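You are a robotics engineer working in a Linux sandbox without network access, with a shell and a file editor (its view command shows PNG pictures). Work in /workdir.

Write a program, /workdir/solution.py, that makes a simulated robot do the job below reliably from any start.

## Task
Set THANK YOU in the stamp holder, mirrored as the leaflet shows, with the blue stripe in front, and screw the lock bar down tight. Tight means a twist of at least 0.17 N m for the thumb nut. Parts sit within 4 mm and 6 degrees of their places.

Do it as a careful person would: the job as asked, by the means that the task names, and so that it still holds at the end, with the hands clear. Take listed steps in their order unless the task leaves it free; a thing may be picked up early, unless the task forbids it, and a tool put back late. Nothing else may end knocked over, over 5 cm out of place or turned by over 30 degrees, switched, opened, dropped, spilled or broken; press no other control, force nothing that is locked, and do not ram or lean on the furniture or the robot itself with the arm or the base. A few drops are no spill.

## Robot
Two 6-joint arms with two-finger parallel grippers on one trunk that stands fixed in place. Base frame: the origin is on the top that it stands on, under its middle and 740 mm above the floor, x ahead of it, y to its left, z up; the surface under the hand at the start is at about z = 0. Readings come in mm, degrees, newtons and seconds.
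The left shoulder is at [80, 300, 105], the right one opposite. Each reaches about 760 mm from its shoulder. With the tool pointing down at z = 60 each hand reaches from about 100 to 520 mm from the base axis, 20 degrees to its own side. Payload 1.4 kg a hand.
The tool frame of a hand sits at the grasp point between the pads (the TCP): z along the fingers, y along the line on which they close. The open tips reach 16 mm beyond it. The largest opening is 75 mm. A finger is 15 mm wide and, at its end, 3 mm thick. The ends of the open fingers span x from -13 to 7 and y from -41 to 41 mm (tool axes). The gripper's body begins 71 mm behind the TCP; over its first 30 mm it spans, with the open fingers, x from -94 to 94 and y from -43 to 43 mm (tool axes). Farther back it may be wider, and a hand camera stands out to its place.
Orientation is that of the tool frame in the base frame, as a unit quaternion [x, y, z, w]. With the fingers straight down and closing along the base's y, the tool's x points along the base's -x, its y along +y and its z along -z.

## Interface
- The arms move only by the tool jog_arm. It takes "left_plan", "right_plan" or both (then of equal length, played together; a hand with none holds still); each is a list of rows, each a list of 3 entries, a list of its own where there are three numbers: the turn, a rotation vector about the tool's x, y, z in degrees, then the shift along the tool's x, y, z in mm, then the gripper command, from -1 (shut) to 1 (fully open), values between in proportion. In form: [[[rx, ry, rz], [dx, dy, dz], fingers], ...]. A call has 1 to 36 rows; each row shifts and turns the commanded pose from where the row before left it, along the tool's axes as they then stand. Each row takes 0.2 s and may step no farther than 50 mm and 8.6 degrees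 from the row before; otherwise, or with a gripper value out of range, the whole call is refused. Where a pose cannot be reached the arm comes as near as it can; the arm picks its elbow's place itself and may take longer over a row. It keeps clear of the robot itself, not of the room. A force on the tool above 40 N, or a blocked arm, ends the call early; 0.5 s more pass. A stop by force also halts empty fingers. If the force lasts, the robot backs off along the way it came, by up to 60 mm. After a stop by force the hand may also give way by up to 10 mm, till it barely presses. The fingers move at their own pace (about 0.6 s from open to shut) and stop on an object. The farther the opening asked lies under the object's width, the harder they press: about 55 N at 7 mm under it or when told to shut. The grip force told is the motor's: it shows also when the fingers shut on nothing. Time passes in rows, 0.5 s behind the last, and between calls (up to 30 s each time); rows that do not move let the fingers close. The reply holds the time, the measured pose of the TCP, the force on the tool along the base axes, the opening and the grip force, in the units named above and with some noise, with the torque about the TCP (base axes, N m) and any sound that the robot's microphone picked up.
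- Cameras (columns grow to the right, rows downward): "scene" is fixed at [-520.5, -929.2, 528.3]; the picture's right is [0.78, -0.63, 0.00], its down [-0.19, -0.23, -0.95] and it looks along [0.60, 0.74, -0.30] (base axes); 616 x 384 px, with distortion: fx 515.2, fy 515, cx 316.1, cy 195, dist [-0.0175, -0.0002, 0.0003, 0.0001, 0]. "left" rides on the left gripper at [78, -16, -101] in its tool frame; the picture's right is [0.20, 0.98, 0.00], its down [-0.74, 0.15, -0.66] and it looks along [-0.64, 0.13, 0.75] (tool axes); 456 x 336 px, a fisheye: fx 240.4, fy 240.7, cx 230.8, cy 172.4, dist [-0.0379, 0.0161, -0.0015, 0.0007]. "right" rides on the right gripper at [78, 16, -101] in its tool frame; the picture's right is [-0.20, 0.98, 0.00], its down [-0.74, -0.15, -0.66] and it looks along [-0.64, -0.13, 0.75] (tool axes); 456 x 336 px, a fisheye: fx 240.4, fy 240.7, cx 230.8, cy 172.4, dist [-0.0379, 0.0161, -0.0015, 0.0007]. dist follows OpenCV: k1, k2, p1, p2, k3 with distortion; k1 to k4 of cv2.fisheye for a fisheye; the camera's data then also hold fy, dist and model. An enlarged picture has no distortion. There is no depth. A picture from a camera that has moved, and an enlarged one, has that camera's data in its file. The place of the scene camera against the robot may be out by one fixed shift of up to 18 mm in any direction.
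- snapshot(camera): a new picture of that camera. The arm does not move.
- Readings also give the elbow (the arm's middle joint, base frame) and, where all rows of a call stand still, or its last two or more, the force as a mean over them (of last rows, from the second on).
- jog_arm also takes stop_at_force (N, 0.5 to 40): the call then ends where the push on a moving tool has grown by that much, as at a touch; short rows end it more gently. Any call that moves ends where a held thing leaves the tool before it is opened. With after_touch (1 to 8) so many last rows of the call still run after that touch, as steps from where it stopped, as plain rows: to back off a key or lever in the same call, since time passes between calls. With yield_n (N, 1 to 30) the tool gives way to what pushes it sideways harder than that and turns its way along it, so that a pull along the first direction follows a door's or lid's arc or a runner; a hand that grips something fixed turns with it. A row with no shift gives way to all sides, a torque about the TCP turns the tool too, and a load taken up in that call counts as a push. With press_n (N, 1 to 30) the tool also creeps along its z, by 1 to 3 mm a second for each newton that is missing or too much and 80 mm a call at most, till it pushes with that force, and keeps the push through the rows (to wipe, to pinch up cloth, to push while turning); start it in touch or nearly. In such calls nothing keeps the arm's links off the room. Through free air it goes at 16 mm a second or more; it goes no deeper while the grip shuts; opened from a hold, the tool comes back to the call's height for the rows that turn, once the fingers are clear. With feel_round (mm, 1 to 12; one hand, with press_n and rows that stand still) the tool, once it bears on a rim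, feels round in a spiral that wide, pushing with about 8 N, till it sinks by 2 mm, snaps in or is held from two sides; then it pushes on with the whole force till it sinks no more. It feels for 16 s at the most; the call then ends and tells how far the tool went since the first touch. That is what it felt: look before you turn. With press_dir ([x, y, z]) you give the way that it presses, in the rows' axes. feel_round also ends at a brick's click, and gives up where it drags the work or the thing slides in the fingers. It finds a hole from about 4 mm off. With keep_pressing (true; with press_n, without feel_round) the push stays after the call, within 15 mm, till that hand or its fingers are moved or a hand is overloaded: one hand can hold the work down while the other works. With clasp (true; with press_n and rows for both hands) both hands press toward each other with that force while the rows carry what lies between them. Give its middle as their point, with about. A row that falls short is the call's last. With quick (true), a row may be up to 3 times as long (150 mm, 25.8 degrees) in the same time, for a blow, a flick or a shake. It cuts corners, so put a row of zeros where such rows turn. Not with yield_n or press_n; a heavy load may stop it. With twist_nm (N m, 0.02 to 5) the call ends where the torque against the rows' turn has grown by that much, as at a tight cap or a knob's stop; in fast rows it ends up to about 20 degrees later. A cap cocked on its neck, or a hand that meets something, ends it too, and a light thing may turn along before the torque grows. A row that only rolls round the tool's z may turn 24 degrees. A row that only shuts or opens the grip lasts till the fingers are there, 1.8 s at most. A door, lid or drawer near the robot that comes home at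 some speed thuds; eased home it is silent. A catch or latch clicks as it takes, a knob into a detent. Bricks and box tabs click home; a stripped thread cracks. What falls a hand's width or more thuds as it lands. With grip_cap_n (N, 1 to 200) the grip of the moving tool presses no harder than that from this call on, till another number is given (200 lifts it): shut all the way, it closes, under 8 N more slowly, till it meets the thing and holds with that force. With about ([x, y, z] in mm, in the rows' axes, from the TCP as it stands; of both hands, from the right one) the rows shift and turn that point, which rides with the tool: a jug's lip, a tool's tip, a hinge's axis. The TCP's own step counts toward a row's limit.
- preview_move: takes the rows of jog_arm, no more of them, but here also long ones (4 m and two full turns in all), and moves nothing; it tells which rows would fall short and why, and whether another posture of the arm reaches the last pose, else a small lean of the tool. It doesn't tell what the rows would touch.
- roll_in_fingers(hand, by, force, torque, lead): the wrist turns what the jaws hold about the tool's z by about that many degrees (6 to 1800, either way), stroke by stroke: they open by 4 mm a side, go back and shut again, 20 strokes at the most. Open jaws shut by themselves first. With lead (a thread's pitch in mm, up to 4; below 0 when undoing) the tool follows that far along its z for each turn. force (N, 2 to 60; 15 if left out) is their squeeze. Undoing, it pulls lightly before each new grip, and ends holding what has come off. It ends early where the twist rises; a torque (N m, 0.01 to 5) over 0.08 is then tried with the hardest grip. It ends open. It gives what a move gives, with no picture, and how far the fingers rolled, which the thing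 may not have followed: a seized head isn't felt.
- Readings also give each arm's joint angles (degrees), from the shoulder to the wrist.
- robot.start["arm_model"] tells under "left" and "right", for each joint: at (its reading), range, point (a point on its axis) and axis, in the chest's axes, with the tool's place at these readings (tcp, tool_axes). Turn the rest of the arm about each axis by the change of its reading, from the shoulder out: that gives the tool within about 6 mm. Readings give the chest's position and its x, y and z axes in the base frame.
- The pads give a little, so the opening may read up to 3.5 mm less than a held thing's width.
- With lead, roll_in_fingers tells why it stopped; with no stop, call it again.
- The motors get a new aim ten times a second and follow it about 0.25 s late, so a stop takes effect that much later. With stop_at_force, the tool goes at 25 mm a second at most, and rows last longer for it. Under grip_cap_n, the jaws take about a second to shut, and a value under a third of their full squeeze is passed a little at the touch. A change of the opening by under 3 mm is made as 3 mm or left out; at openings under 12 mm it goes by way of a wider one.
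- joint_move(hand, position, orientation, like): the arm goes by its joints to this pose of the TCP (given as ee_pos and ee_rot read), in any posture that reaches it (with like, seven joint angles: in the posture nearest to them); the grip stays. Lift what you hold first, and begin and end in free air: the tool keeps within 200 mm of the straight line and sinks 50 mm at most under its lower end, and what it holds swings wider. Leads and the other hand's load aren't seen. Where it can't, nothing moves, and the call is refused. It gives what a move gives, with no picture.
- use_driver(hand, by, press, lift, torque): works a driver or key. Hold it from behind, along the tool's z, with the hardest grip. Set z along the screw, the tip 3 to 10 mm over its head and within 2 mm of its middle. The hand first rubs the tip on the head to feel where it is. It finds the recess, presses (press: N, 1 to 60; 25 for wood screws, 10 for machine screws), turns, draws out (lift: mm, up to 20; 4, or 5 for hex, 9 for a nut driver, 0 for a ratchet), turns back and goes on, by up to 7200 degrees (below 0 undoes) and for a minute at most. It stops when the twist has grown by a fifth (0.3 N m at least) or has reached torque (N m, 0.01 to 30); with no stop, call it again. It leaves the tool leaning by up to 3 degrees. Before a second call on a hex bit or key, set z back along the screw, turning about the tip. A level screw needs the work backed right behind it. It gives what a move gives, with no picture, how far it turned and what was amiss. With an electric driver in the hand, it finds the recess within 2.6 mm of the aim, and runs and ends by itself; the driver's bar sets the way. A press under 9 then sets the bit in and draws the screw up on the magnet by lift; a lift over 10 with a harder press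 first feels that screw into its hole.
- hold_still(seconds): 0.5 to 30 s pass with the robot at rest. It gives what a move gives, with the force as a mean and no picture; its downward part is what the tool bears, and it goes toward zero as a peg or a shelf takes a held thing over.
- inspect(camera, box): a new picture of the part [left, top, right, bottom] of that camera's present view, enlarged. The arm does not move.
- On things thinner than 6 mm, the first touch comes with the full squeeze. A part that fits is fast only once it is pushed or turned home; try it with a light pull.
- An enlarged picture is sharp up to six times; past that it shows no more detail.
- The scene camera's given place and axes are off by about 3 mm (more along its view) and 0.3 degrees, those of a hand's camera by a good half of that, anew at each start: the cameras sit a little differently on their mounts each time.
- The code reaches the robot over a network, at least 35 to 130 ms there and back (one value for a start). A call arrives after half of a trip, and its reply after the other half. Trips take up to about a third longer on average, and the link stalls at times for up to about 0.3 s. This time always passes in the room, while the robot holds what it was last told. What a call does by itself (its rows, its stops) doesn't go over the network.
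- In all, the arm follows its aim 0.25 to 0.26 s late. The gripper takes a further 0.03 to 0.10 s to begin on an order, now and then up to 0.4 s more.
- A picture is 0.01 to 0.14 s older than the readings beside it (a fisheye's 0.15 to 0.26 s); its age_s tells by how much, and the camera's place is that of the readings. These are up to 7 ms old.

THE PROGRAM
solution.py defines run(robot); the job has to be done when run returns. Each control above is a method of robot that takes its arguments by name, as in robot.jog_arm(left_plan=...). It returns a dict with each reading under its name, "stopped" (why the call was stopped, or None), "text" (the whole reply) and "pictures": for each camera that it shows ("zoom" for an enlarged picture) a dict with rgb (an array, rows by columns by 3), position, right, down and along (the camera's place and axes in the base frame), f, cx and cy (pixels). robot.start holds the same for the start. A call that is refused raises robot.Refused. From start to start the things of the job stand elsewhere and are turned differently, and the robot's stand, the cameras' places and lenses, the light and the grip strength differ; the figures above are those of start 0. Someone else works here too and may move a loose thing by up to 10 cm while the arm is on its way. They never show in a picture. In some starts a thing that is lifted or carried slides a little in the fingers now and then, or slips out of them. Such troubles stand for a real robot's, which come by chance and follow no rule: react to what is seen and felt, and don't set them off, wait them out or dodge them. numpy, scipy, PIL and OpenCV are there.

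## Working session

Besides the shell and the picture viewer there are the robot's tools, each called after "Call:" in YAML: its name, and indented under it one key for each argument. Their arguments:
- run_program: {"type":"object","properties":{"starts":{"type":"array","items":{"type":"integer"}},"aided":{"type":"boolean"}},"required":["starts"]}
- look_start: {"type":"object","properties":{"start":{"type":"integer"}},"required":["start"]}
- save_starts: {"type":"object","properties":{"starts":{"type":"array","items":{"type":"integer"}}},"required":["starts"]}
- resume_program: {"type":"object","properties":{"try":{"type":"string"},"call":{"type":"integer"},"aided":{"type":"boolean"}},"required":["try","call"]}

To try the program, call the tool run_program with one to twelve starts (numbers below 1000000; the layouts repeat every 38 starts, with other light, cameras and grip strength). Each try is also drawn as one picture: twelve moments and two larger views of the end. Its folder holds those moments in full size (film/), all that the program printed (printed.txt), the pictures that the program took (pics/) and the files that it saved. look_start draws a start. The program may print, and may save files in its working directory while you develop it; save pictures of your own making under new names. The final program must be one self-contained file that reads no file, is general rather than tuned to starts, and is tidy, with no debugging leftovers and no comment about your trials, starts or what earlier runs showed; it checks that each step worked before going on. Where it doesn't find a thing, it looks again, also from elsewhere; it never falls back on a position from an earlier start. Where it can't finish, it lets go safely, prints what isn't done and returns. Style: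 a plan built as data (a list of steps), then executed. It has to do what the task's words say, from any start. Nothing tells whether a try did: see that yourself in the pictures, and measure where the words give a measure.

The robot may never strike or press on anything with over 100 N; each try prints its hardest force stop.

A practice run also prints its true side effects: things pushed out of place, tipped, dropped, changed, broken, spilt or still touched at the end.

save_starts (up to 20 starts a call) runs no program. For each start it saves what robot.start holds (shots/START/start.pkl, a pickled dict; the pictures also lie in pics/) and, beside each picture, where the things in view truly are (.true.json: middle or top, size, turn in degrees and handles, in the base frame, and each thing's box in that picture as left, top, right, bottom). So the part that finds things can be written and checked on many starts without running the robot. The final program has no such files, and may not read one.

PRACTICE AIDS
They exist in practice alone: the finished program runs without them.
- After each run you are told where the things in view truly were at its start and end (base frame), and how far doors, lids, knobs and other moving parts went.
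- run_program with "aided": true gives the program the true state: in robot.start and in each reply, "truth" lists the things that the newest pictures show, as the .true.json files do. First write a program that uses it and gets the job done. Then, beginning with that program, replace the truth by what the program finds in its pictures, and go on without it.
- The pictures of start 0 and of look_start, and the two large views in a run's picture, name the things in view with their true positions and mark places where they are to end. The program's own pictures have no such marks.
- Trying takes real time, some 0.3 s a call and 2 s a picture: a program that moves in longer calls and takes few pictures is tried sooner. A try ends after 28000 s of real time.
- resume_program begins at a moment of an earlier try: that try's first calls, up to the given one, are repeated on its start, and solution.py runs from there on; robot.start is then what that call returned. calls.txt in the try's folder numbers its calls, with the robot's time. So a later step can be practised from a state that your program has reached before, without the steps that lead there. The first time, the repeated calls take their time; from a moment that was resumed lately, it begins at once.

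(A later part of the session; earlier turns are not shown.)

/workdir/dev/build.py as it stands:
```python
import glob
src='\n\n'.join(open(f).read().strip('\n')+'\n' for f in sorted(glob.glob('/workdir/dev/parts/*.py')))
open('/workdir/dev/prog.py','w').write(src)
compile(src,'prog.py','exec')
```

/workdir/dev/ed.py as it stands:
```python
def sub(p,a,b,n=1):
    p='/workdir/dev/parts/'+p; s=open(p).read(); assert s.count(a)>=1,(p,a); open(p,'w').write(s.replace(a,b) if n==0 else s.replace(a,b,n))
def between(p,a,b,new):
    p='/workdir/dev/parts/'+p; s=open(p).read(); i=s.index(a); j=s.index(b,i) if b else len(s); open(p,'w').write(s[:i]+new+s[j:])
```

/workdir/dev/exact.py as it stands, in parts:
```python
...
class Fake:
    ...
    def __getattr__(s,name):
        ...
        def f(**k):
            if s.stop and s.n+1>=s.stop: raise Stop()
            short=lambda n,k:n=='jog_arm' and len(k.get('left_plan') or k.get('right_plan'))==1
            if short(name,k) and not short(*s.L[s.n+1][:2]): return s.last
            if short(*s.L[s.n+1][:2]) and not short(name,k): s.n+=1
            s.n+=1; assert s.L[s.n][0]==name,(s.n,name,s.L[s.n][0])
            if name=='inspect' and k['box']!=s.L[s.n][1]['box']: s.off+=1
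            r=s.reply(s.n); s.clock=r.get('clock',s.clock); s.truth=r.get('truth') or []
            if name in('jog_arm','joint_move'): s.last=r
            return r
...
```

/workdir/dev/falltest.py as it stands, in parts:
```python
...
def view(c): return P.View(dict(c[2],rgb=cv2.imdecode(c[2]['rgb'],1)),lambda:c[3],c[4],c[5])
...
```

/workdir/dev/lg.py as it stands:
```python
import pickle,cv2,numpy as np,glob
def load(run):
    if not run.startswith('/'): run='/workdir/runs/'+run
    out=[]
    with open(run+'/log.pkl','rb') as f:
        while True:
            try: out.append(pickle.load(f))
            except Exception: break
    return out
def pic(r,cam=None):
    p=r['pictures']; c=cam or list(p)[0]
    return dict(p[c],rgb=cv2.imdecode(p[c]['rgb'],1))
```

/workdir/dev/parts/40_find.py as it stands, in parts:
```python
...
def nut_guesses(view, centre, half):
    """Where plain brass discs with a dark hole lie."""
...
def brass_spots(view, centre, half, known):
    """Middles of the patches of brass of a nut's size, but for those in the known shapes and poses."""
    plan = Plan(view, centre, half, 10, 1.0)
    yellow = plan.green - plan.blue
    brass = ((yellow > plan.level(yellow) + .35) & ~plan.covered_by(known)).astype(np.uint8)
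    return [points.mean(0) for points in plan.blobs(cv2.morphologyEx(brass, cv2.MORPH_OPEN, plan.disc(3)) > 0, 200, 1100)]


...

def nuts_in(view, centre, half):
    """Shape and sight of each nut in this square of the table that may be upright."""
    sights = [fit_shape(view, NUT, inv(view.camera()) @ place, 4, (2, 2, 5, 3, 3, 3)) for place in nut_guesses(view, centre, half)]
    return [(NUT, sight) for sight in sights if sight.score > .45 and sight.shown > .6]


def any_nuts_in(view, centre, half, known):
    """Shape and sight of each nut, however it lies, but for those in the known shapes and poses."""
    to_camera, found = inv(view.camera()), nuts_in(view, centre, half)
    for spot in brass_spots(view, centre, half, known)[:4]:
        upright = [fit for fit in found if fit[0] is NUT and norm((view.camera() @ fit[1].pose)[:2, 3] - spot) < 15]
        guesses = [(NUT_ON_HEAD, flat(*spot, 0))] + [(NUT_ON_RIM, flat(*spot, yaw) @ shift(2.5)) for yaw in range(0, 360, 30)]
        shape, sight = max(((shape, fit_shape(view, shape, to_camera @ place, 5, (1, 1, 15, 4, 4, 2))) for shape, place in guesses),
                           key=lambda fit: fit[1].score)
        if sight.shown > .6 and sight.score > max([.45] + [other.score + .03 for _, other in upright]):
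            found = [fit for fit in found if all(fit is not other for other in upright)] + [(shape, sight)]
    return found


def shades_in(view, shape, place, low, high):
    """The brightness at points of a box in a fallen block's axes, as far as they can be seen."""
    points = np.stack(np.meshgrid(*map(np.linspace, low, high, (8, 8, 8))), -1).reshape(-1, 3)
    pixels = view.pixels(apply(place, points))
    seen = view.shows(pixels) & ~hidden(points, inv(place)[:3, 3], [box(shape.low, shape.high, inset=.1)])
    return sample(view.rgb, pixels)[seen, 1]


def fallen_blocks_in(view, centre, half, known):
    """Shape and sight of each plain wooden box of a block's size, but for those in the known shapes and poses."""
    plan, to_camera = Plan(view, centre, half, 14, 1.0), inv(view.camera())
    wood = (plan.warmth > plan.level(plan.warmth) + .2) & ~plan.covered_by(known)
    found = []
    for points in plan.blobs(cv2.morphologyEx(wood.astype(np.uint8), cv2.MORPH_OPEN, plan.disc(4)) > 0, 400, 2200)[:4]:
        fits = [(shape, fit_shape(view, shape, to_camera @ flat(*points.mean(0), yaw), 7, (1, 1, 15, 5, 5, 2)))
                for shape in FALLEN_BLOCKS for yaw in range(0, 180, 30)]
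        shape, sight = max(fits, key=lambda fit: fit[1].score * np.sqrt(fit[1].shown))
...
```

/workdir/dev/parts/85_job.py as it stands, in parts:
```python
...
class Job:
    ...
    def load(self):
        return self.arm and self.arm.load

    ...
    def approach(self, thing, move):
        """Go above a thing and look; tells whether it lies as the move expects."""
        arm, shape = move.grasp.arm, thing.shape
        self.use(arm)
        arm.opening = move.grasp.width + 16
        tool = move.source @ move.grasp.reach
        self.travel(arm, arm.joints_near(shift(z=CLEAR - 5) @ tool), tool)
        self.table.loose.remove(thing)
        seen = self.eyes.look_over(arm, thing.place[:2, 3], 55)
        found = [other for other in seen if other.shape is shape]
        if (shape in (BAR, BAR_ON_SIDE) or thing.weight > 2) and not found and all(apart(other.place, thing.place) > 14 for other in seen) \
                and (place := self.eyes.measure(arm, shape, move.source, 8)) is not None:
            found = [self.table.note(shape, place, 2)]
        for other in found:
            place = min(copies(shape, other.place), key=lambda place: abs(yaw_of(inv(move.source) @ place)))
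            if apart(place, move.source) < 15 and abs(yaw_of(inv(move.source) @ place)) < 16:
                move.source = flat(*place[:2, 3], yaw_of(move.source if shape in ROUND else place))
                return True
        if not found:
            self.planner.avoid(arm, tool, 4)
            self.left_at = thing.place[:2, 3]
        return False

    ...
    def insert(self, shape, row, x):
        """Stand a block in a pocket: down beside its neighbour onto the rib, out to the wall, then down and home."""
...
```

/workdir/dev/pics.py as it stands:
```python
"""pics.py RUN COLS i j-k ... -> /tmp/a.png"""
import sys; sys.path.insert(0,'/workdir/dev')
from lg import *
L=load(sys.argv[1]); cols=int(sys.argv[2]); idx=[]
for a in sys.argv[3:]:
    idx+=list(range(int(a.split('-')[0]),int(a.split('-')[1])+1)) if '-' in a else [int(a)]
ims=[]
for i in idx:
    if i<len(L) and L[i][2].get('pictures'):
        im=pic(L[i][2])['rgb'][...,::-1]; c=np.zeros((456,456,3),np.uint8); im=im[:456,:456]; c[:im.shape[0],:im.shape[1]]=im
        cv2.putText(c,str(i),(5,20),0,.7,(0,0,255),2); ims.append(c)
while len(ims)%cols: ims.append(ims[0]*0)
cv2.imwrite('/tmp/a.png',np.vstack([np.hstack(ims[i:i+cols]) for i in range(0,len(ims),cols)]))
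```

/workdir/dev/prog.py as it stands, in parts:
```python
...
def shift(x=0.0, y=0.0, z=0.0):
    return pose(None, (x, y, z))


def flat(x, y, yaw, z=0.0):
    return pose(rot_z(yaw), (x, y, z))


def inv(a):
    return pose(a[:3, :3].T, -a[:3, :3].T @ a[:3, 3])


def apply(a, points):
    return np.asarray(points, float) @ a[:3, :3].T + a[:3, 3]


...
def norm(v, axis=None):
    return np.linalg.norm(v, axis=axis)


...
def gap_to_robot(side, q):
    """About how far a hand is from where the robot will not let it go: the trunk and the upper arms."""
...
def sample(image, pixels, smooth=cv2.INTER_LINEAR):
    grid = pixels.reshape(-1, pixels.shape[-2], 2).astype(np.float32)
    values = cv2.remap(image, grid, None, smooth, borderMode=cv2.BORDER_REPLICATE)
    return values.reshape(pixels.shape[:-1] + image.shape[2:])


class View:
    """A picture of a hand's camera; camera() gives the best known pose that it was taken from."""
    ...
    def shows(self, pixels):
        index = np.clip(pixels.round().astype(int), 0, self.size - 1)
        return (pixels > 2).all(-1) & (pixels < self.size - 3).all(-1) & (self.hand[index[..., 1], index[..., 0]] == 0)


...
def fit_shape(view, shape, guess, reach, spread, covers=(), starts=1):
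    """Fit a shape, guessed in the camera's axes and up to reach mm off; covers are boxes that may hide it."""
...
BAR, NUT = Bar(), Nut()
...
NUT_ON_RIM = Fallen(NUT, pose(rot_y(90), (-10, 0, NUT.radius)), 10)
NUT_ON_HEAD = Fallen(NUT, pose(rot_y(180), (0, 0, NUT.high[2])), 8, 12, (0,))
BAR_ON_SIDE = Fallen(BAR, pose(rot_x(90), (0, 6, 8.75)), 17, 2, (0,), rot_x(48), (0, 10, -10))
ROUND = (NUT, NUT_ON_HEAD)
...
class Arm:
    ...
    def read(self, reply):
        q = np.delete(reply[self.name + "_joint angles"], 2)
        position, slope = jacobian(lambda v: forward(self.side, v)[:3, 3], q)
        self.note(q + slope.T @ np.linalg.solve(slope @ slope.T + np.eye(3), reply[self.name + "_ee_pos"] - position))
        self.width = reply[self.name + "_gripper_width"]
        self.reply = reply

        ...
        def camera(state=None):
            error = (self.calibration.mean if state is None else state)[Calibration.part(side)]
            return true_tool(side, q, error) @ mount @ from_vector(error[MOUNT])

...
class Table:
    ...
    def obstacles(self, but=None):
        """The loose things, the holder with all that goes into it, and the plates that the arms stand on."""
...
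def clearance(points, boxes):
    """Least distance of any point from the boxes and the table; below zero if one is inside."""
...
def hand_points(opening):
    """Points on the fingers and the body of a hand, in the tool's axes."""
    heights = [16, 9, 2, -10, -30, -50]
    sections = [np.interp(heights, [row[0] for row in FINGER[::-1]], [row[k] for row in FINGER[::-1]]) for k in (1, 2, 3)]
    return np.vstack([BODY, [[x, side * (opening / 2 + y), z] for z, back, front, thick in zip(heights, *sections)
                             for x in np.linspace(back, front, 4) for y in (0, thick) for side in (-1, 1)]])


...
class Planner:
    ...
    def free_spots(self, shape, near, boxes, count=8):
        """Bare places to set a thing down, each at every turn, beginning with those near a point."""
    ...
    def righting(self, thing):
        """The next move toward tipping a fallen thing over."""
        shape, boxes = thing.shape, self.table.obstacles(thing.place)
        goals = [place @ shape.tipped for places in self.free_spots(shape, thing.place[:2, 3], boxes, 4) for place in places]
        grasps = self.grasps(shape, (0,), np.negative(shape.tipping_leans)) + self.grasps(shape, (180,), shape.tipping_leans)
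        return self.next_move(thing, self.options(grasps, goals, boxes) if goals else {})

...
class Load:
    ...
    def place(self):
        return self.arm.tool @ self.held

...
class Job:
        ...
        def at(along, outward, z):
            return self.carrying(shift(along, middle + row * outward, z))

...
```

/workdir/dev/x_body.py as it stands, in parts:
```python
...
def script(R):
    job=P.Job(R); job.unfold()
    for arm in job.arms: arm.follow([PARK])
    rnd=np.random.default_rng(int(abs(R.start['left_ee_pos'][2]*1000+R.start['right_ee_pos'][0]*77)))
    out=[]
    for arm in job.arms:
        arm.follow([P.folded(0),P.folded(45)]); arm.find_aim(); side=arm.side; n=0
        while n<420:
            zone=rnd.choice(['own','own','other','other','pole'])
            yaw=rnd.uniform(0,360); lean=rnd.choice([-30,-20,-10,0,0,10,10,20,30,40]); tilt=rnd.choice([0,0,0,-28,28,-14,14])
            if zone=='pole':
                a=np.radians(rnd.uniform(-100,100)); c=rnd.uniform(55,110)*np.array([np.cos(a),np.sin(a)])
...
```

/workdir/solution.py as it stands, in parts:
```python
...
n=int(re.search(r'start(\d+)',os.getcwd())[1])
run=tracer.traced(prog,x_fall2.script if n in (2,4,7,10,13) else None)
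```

```bash
cd /workdir/dev; python - <<'E'
from ed import *
between('40_find.py','def nuts_in(','def shades_in(','''def nuts_in(view, centre, half):
    """Shape and sight of each nut in this square of the table, where all are known to be upright."""
    sights = [fit_shape(view, NUT, inv(view.camera()) @ place, 4, (2, 2, 5, 3, 3, 3)) for place in nut_guesses(view, centre, half)]
    return [(NUT, sight) for sight in sights if sight.score > .45 and sight.shown > .6]


def way_up(view, place):
    """Whether a brass disc with this pose shows a nut's plain top or its boss: the shape that it has then, or None."""
    radius, angle = np.meshgrid(np.arange(4.5, 10.6, .5), np.radians(np.arange(0, 360, 5)))
    pixels = view.pixels(apply(place, np.dstack([radius * np.cos(angle), radius * np.sin(angle), np.full_like(angle, NUT.high[2])])))
    light = ndimage.uniform_filter1d(np.log(sample(view.rgb, pixels)[..., :2].sum(2)), 7, axis=0, mode="wrap")
    eye = inv(place)[:3, 3]
    if view.shows(pixels).mean() < .95 or norm(eye[:2]) < .2 * eye[2]:
        return None
    return NUT if np.percentile(np.ptp(light, axis=1), 80) < .18 else NUT_ON_HEAD


def any_nuts_in(view, centre, half, known):
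    """Shape and sight of each nut, however it lies, but for those in the known shapes and poses."""
    def fitted(shape, place):
        return fit_shape(view, shape, inv(view.camera()) @ place, 5, (1, 1, 15, 4, 4, 2))

    found = []
    for spot in brass_spots(view, centre, half, known)[:4]:
        sight = fitted(NUT, flat(*spot, 0))
        on_rim = max((fitted(NUT_ON_RIM, flat(*spot, yaw) @ shift(2.5)) for yaw in range(0, 360, 30)), key=lambda s: s.score)
        shape, sight = (NUT_ON_RIM, on_rim) if on_rim.score > sight.score else (way_up(view, sight.pose), sight)
        if shape is NUT_ON_HEAD:
            sight = fitted(shape, flat(*spot, 0))
        if shape and sight.score > .48 and sight.shown > .6:
            found.append((shape, sight))
    return found


''')
sub('85_job.py','(shape in (BAR, BAR_ON_SIDE) or thing.weight > 2)','(shape in (BAR, BAR_ON_SIDE) + ROUND or thing.weight > 2)')
E
python build.py; cat > nuttest.py <<'E'
import sys,pickle,time,collections; sys.path.insert(0,'/workdir/dev')
import numpy as np,cv2,prog as P
c=collections.Counter()
for run,i,xy,lab,sc,pic,cam,tool,w in pickle.load(open('/tmp/nutviews.pkl','rb')):
    v=P.View(pic,lambda:cam,tool,w)
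    f=[(s,si) for s,si in P.any_nuts_in(v,xy,45,[]) if P.norm((cam@si.pose)[:2,3]-xy)<25]
    got={P.NUT:'up',P.NUT_ON_HEAD:'head',P.NUT_ON_RIM:'rim'}[f[0][0]] if f else None
    c[lab,got]+=1
    if got!=lab: print(run,i,lab,got,'%.1f'%sc)
print(c)
E
python nuttest.py; sed -n '/^ 399 /,/^ 435 /p' ../runs/038_start2/out.txt | cut -c1-170
```

```text
038_start2 160 up None 1.5
038_start2 440 head None 2.3
038_start2 524 head None 3.0
038_start2 674 head None 2.3
038_start2 745 head None 2.3
038_start4 118 up None 2.3
038_start7 397 head None 3.0
038_start7 484 head None 2.3
038_start7 668 head None 2.6
038_start7 749 head None 3.0
038_start13 407 up None 2.3
038_start18 496 up None 1.7
038_start26 230 up None 3.2
038_start26 425 up None 1.9
038_start26 499 up None 1.1
Counter({('up', 'up'): 67, ('head', 'head'): 31, ('head', None): 8, ('up', None): 7, ('rim', 'rim'): 7})
 399  580 move fallen nut right turn 180 lean 42 sway 0 (448 23 -120) -> (260 -25 0) effort 4.9 last
 407  596   fallen fallen nut 13 (447 21 0) 0.67 1.00 z-0.7
TRUTH [('thumb nut', array([492.,  74., 106.]), 80, 54), ('thumb nut', array([282., -99.,   7.]), 132, 0)]
 408  598   slid [ 0.1 -0.3 -0.2 -2.5  0.8 -1.1]
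 409  598   measure 0.68 1.00 s0.5 [-0.5 -0.1 -0.3  0.5  0.2  0.2]
 412  606  took w23.5 [-0.1 -0.  -0.   0.6 -0.   0.4]
 414  609   load 0.69 0.85 s0.0 [-0.5 -0.1 -0.  -0.  -0.4  0.1] [-0.  -0.   0.  -0.1 -0.3  0.1]
 419  618   load 0.72 0.85 s0.0 [-0.6 -0.1 -0.   0.  -0.1 -0. ] [-0.1 -0.1  0.  -0.1 -0.3  0.1]
 420  618   fallen fallen nut 13 (330 -104 0) 0.64 1.00 z-0.9
TRUTH [('thumb nut', array([248., -25.,  74.]), -70, 106), ('thumb nut', array([ 330., -106.,    7.]), 31, 180)]
 422  627   at [ 54.7 -62.8  65.9  61.8 -76.5  28.6]
put the right nut on: it did not reach the table
 422  627 RECOVER
 429  639   load 0.65 0.87 s0.0 [-0.4 -0.2 -0.   1.5 -0.2  0.3] [-0.1 -0.1  0.   0.1 -0.4 -0. ]
 432  647   at [236.8  26.7   1.4]
 434  651  set down (235 25 180) tilt 0
 435  653 move fallen nut right turn 0 lean -34 sway 0 (237 27 150) -> (260 -25 0) effort 2.1 last
```

```bash
cd /workdir/dev; python - <<'E'
from exact import *
import prog as P
L=load('038_start2')
for i in range(418,425):
    n,k,r=L[i][:3]
    if n=='jog_arm': print(i,len(k['right_plan']),r['right_ee_pos'],r['right_force'],r['right_joint angles'],r['text'][:80].replace('\n','|'))
j,arm,v,R,P=at('038_start2',420)
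arm.read(L[422][2]); t=arm.tool; print(t); pts=P.apply(t,P.hand_points(24))
for b in j.table.obstacles(): 
    c=P.clearance(pts+(0,0,0),[b])
    if c<25: print(b[0][:3,3],b[1],c)
print(pts[:,2].min(), P.gap_to_robot(-1,arm.q))
E
python pics.py 038_start2 2 419-420; ls ../runs/038_start2/film | head -20
```

```text
418 28 [245.6, -33.7, 83.5] [-0.2, -0.4, 0.2] [76.7, 3.0, 0.0, 121.8, 48.5, 119.6, -102.8] clock: 618.5|left_ee_pos: [123.5, 680.1, 201.2]|left_ee_rot: [-0.639, 0.759, 0.0
421 9 [251.0, -33.0, 38.8] [0.0, -0.1, -0.5] [75.8, 7.6, 0.0, 128.1, 36.7, 119.7, -104.4] clock: 621.5|left_ee_pos: [123.6, 680.1, 201.2]|left_ee_rot: [-0.639, 0.759, 0.0
422 23 [256.8, -30.0, 36.6] [-0.9, -0.1, 4.8] [76.2, 9.0, 0.0, 129.3, 32.6, 123.1, -103.8] clock: 626.6|left_ee_pos: [123.6, 680.1, 201.3]|left_ee_rot: [-0.639, 0.759, 0.0
424 7 [257.0, -31.5, 81.5] [0.5, 0.0, -1.8] [76.1, 3.7, 0.0, 123.7, 43.7, 123.3, -103.9] clock: 629.8|left_ee_pos: [123.7, 680.1, 201.4]|left_ee_rot: [-0.639, 0.759, 0.0
[[  0.81  -0.01   0.58 252.41]
 [ -0.02  -1.     0.01 -22.76]
 [  0.58  -0.02  -0.81  36.9 ]
 [  0.     0.     0.     1.  ]]
[194.41  -1.82   0.  ] [-10. -12.   0.] 15.448742140689733
19.472412867577653 74.27262872668408
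00_0s.png
01_50s.png
02_90s.png
03_153s.png
04_235s.png
05_382s.png
06_529s.png
07_780s.png
08_917s.png
09_1134s.png
10_1325s.png
11_1625s.png
```

```bash
cd /workdir/dev; python - <<'E'
from lg import *
for run,a,b in (('038_start13',140,200),):
    L=load(run); print([i for i in range(a,b) if L[i][0]=='inspect'])
E
python pics.py 038_start13 4 153 154 156 173 174 176 185 186
```

```text
[140, 147, 151, 152, 154, 166, 170, 171, 174, 180, 185, 186, 192]
```

```bash
cd /workdir/dev; python pics.py 038_start13 4 152 154 171 174 180 185 186 192
```

```text
(no output)
```

View /tmp/a.png

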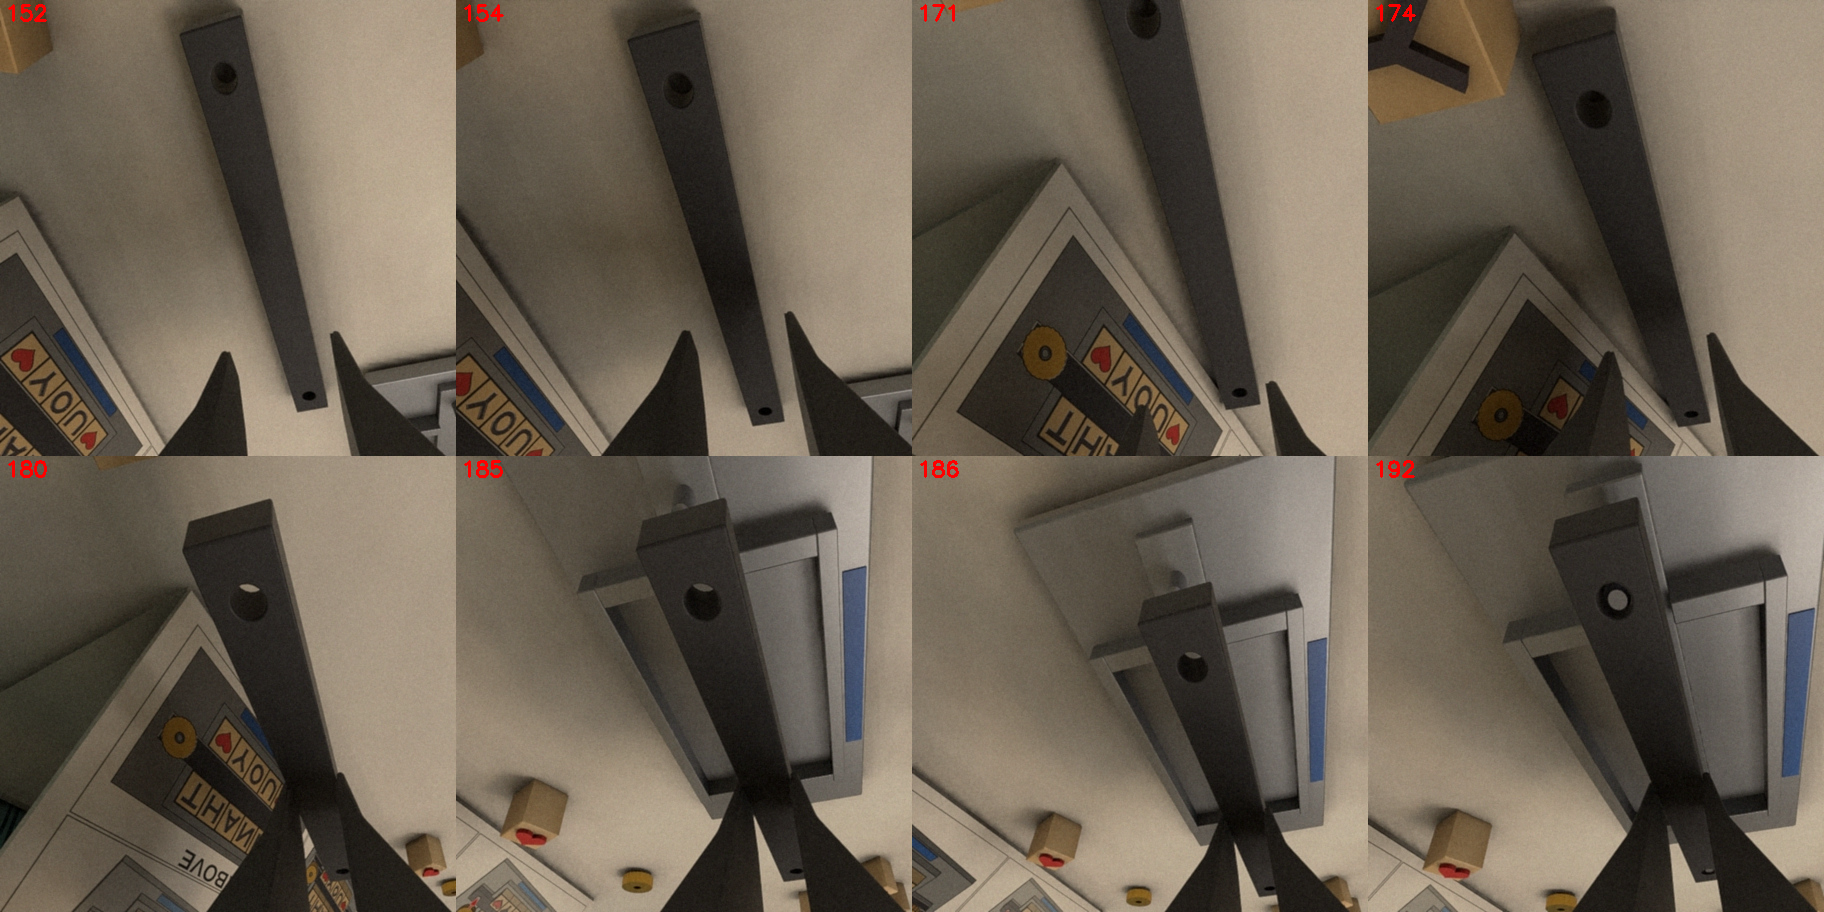

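```bash
cd /workdir; for f in runs/03[0-9]_*/out.txt runs/028_*/out.txt; do if ! grep -q DROPPING $f; then grep -H "left the tool\|slipped out\|shifted in" $f | grep -v "^runs[^:]*: *#" | cut -c1-140; fi; done | sed 's/stopped in row [0-9]* //; s/; the commanded.*//' | uniq -c | head -50; ls -d runs/03[0-9]_* runs/028_* | wc -l
```

```text
      4 runs/030_start21/out.txt:tighten the right nut: (right hand): the held thing left the tool
      1 runs/033_start31/out.txt:put the lock bar on: it has shifted in the fingers
      1 runs/033_start31/out.txt:put the lock bar on: (left hand): the held thing left the tool
      1 runs/033_start9/out.txt:set K: it has shifted in the fingers
      1 runs/036_start3/out.txt:set N: (left hand): the held thing left the tool
      1 runs/036_start31/out.txt:set K: (left hand): the held thing left the tool
      1 runs/036_start9/out.txt:set A: (left hand): the held thing left the tool
      1 runs/037_start26/out.txt:put the left nut on: (right hand): the held thing left the tool
      2 runs/037_start31/out.txt:put the lock bar on: (right hand): the held thing left the tool
      1 runs/038_start18/out.txt:put the lock bar on: (right hand): the held thing left the tool
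      1 runs/028_start0/out.txt:put the lock bar on: it has shifted in the fingers
      1 runs/028_start13/out.txt:set T: (right hand): the held thing left the tool
      1 runs/028_start2/out.txt:put the lock bar on: it has shifted in the fingers
64
```

```bash
cd /workdir/dev; cat > slips.py <<'E'
import sys,glob,re,os; sys.path.insert(0,'/workdir/dev')
from lg import *
for run in sys.argv[1:]:
    L=load(run); took=None
    H=[t for l in L[:200] for t in l[2].get('truth') or [] if 'holder' in t['name']]
    for i,l in enumerate(L):
        n,k,r=l[:3]
        if n!='jog_arm': continue
        h='left' if k.get('left_plan') else 'right'
        if k.get('grip_cap_n'): took=(r['clock'],r[h+'_ee_pos'])
        if 'left the tool' in r['text']:
            print(run,i,'dt %.1f'%(r['clock']-took[0]),'from',took[1],'at',r[h+'_ee_pos'],'holder',H[0]['centre'][:2] if H else '', 'w',r[h+'_gripper_width'],re.findall(r'heard.*',r['text']))
E
python slips.py 036_start3 036_start31 036_start9 037_start26 037_start31 038_start18 028_start13 033_start31
```

```text
036_start3 282 dt 10.3 from [251.5, 296.3, 34.3] at [291.1, 227.2, 104.8] holder [309.0, 106.0] w 0.0 []
036_start31 448 dt 2.5 from [373.1, 205.4, 34.7] at [373.2, 206.0, 92.9] holder [331.0, 37.0] w 0.0 []
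036_start9 224 dt 7.6 from [146.2, -123.3, 42.4] at [153.4, -123.7, 223.1] holder [261.0, 19.0] w 0.0 ['heard: thud']
037_start26 860 dt 2.0 from [408.3, -180.9, 26.2] at [409.0, -182.1, 76.7] holder [278.0, 41.0] w 0.0 []
037_start31 663 dt 2.1 from [472.7, 33.0, 21.7] at [472.8, 29.8, 63.1] holder [331.0, 37.0] w 0.0 []
037_start31 684 dt 2.1 from [471.3, 33.2, 25.0] at [473.3, 31.7, 69.4] holder [331.0, 37.0] w 0.0 []
038_start18 638 dt 2.1 from [435.3, -46.8, 30.9] at [435.8, -48.2, 73.0] holder [315.0, 69.0] w 0.0 []
028_start13 124 dt 7.5 from [246.5, 62.2, 33.5] at [305.0, -81.3, 92.9] holder [352.0, 47.0] w 0.0 []
033_start31 2978 dt 2.3 from [252.1, -28.2, 27.5] at [254.1, -28.2, 82.1] holder [331.0, 37.0] w 0.0 []
```

```bash
cd /workdir/dev; python - <<'E'
from ed import *
sub('75_plan.py','self.free_spots(shape, thing.place[:2, 3], boxes, 4) for place','self.free_spots(shape, thing.place[:2, 3], boxes) for place')
E
python build.py; cp prog.py versions/v039.py; sed -i 's/(2,4,7,10,13)/(2,7,10)/' ../solution.py
```

```text
(no output)
```

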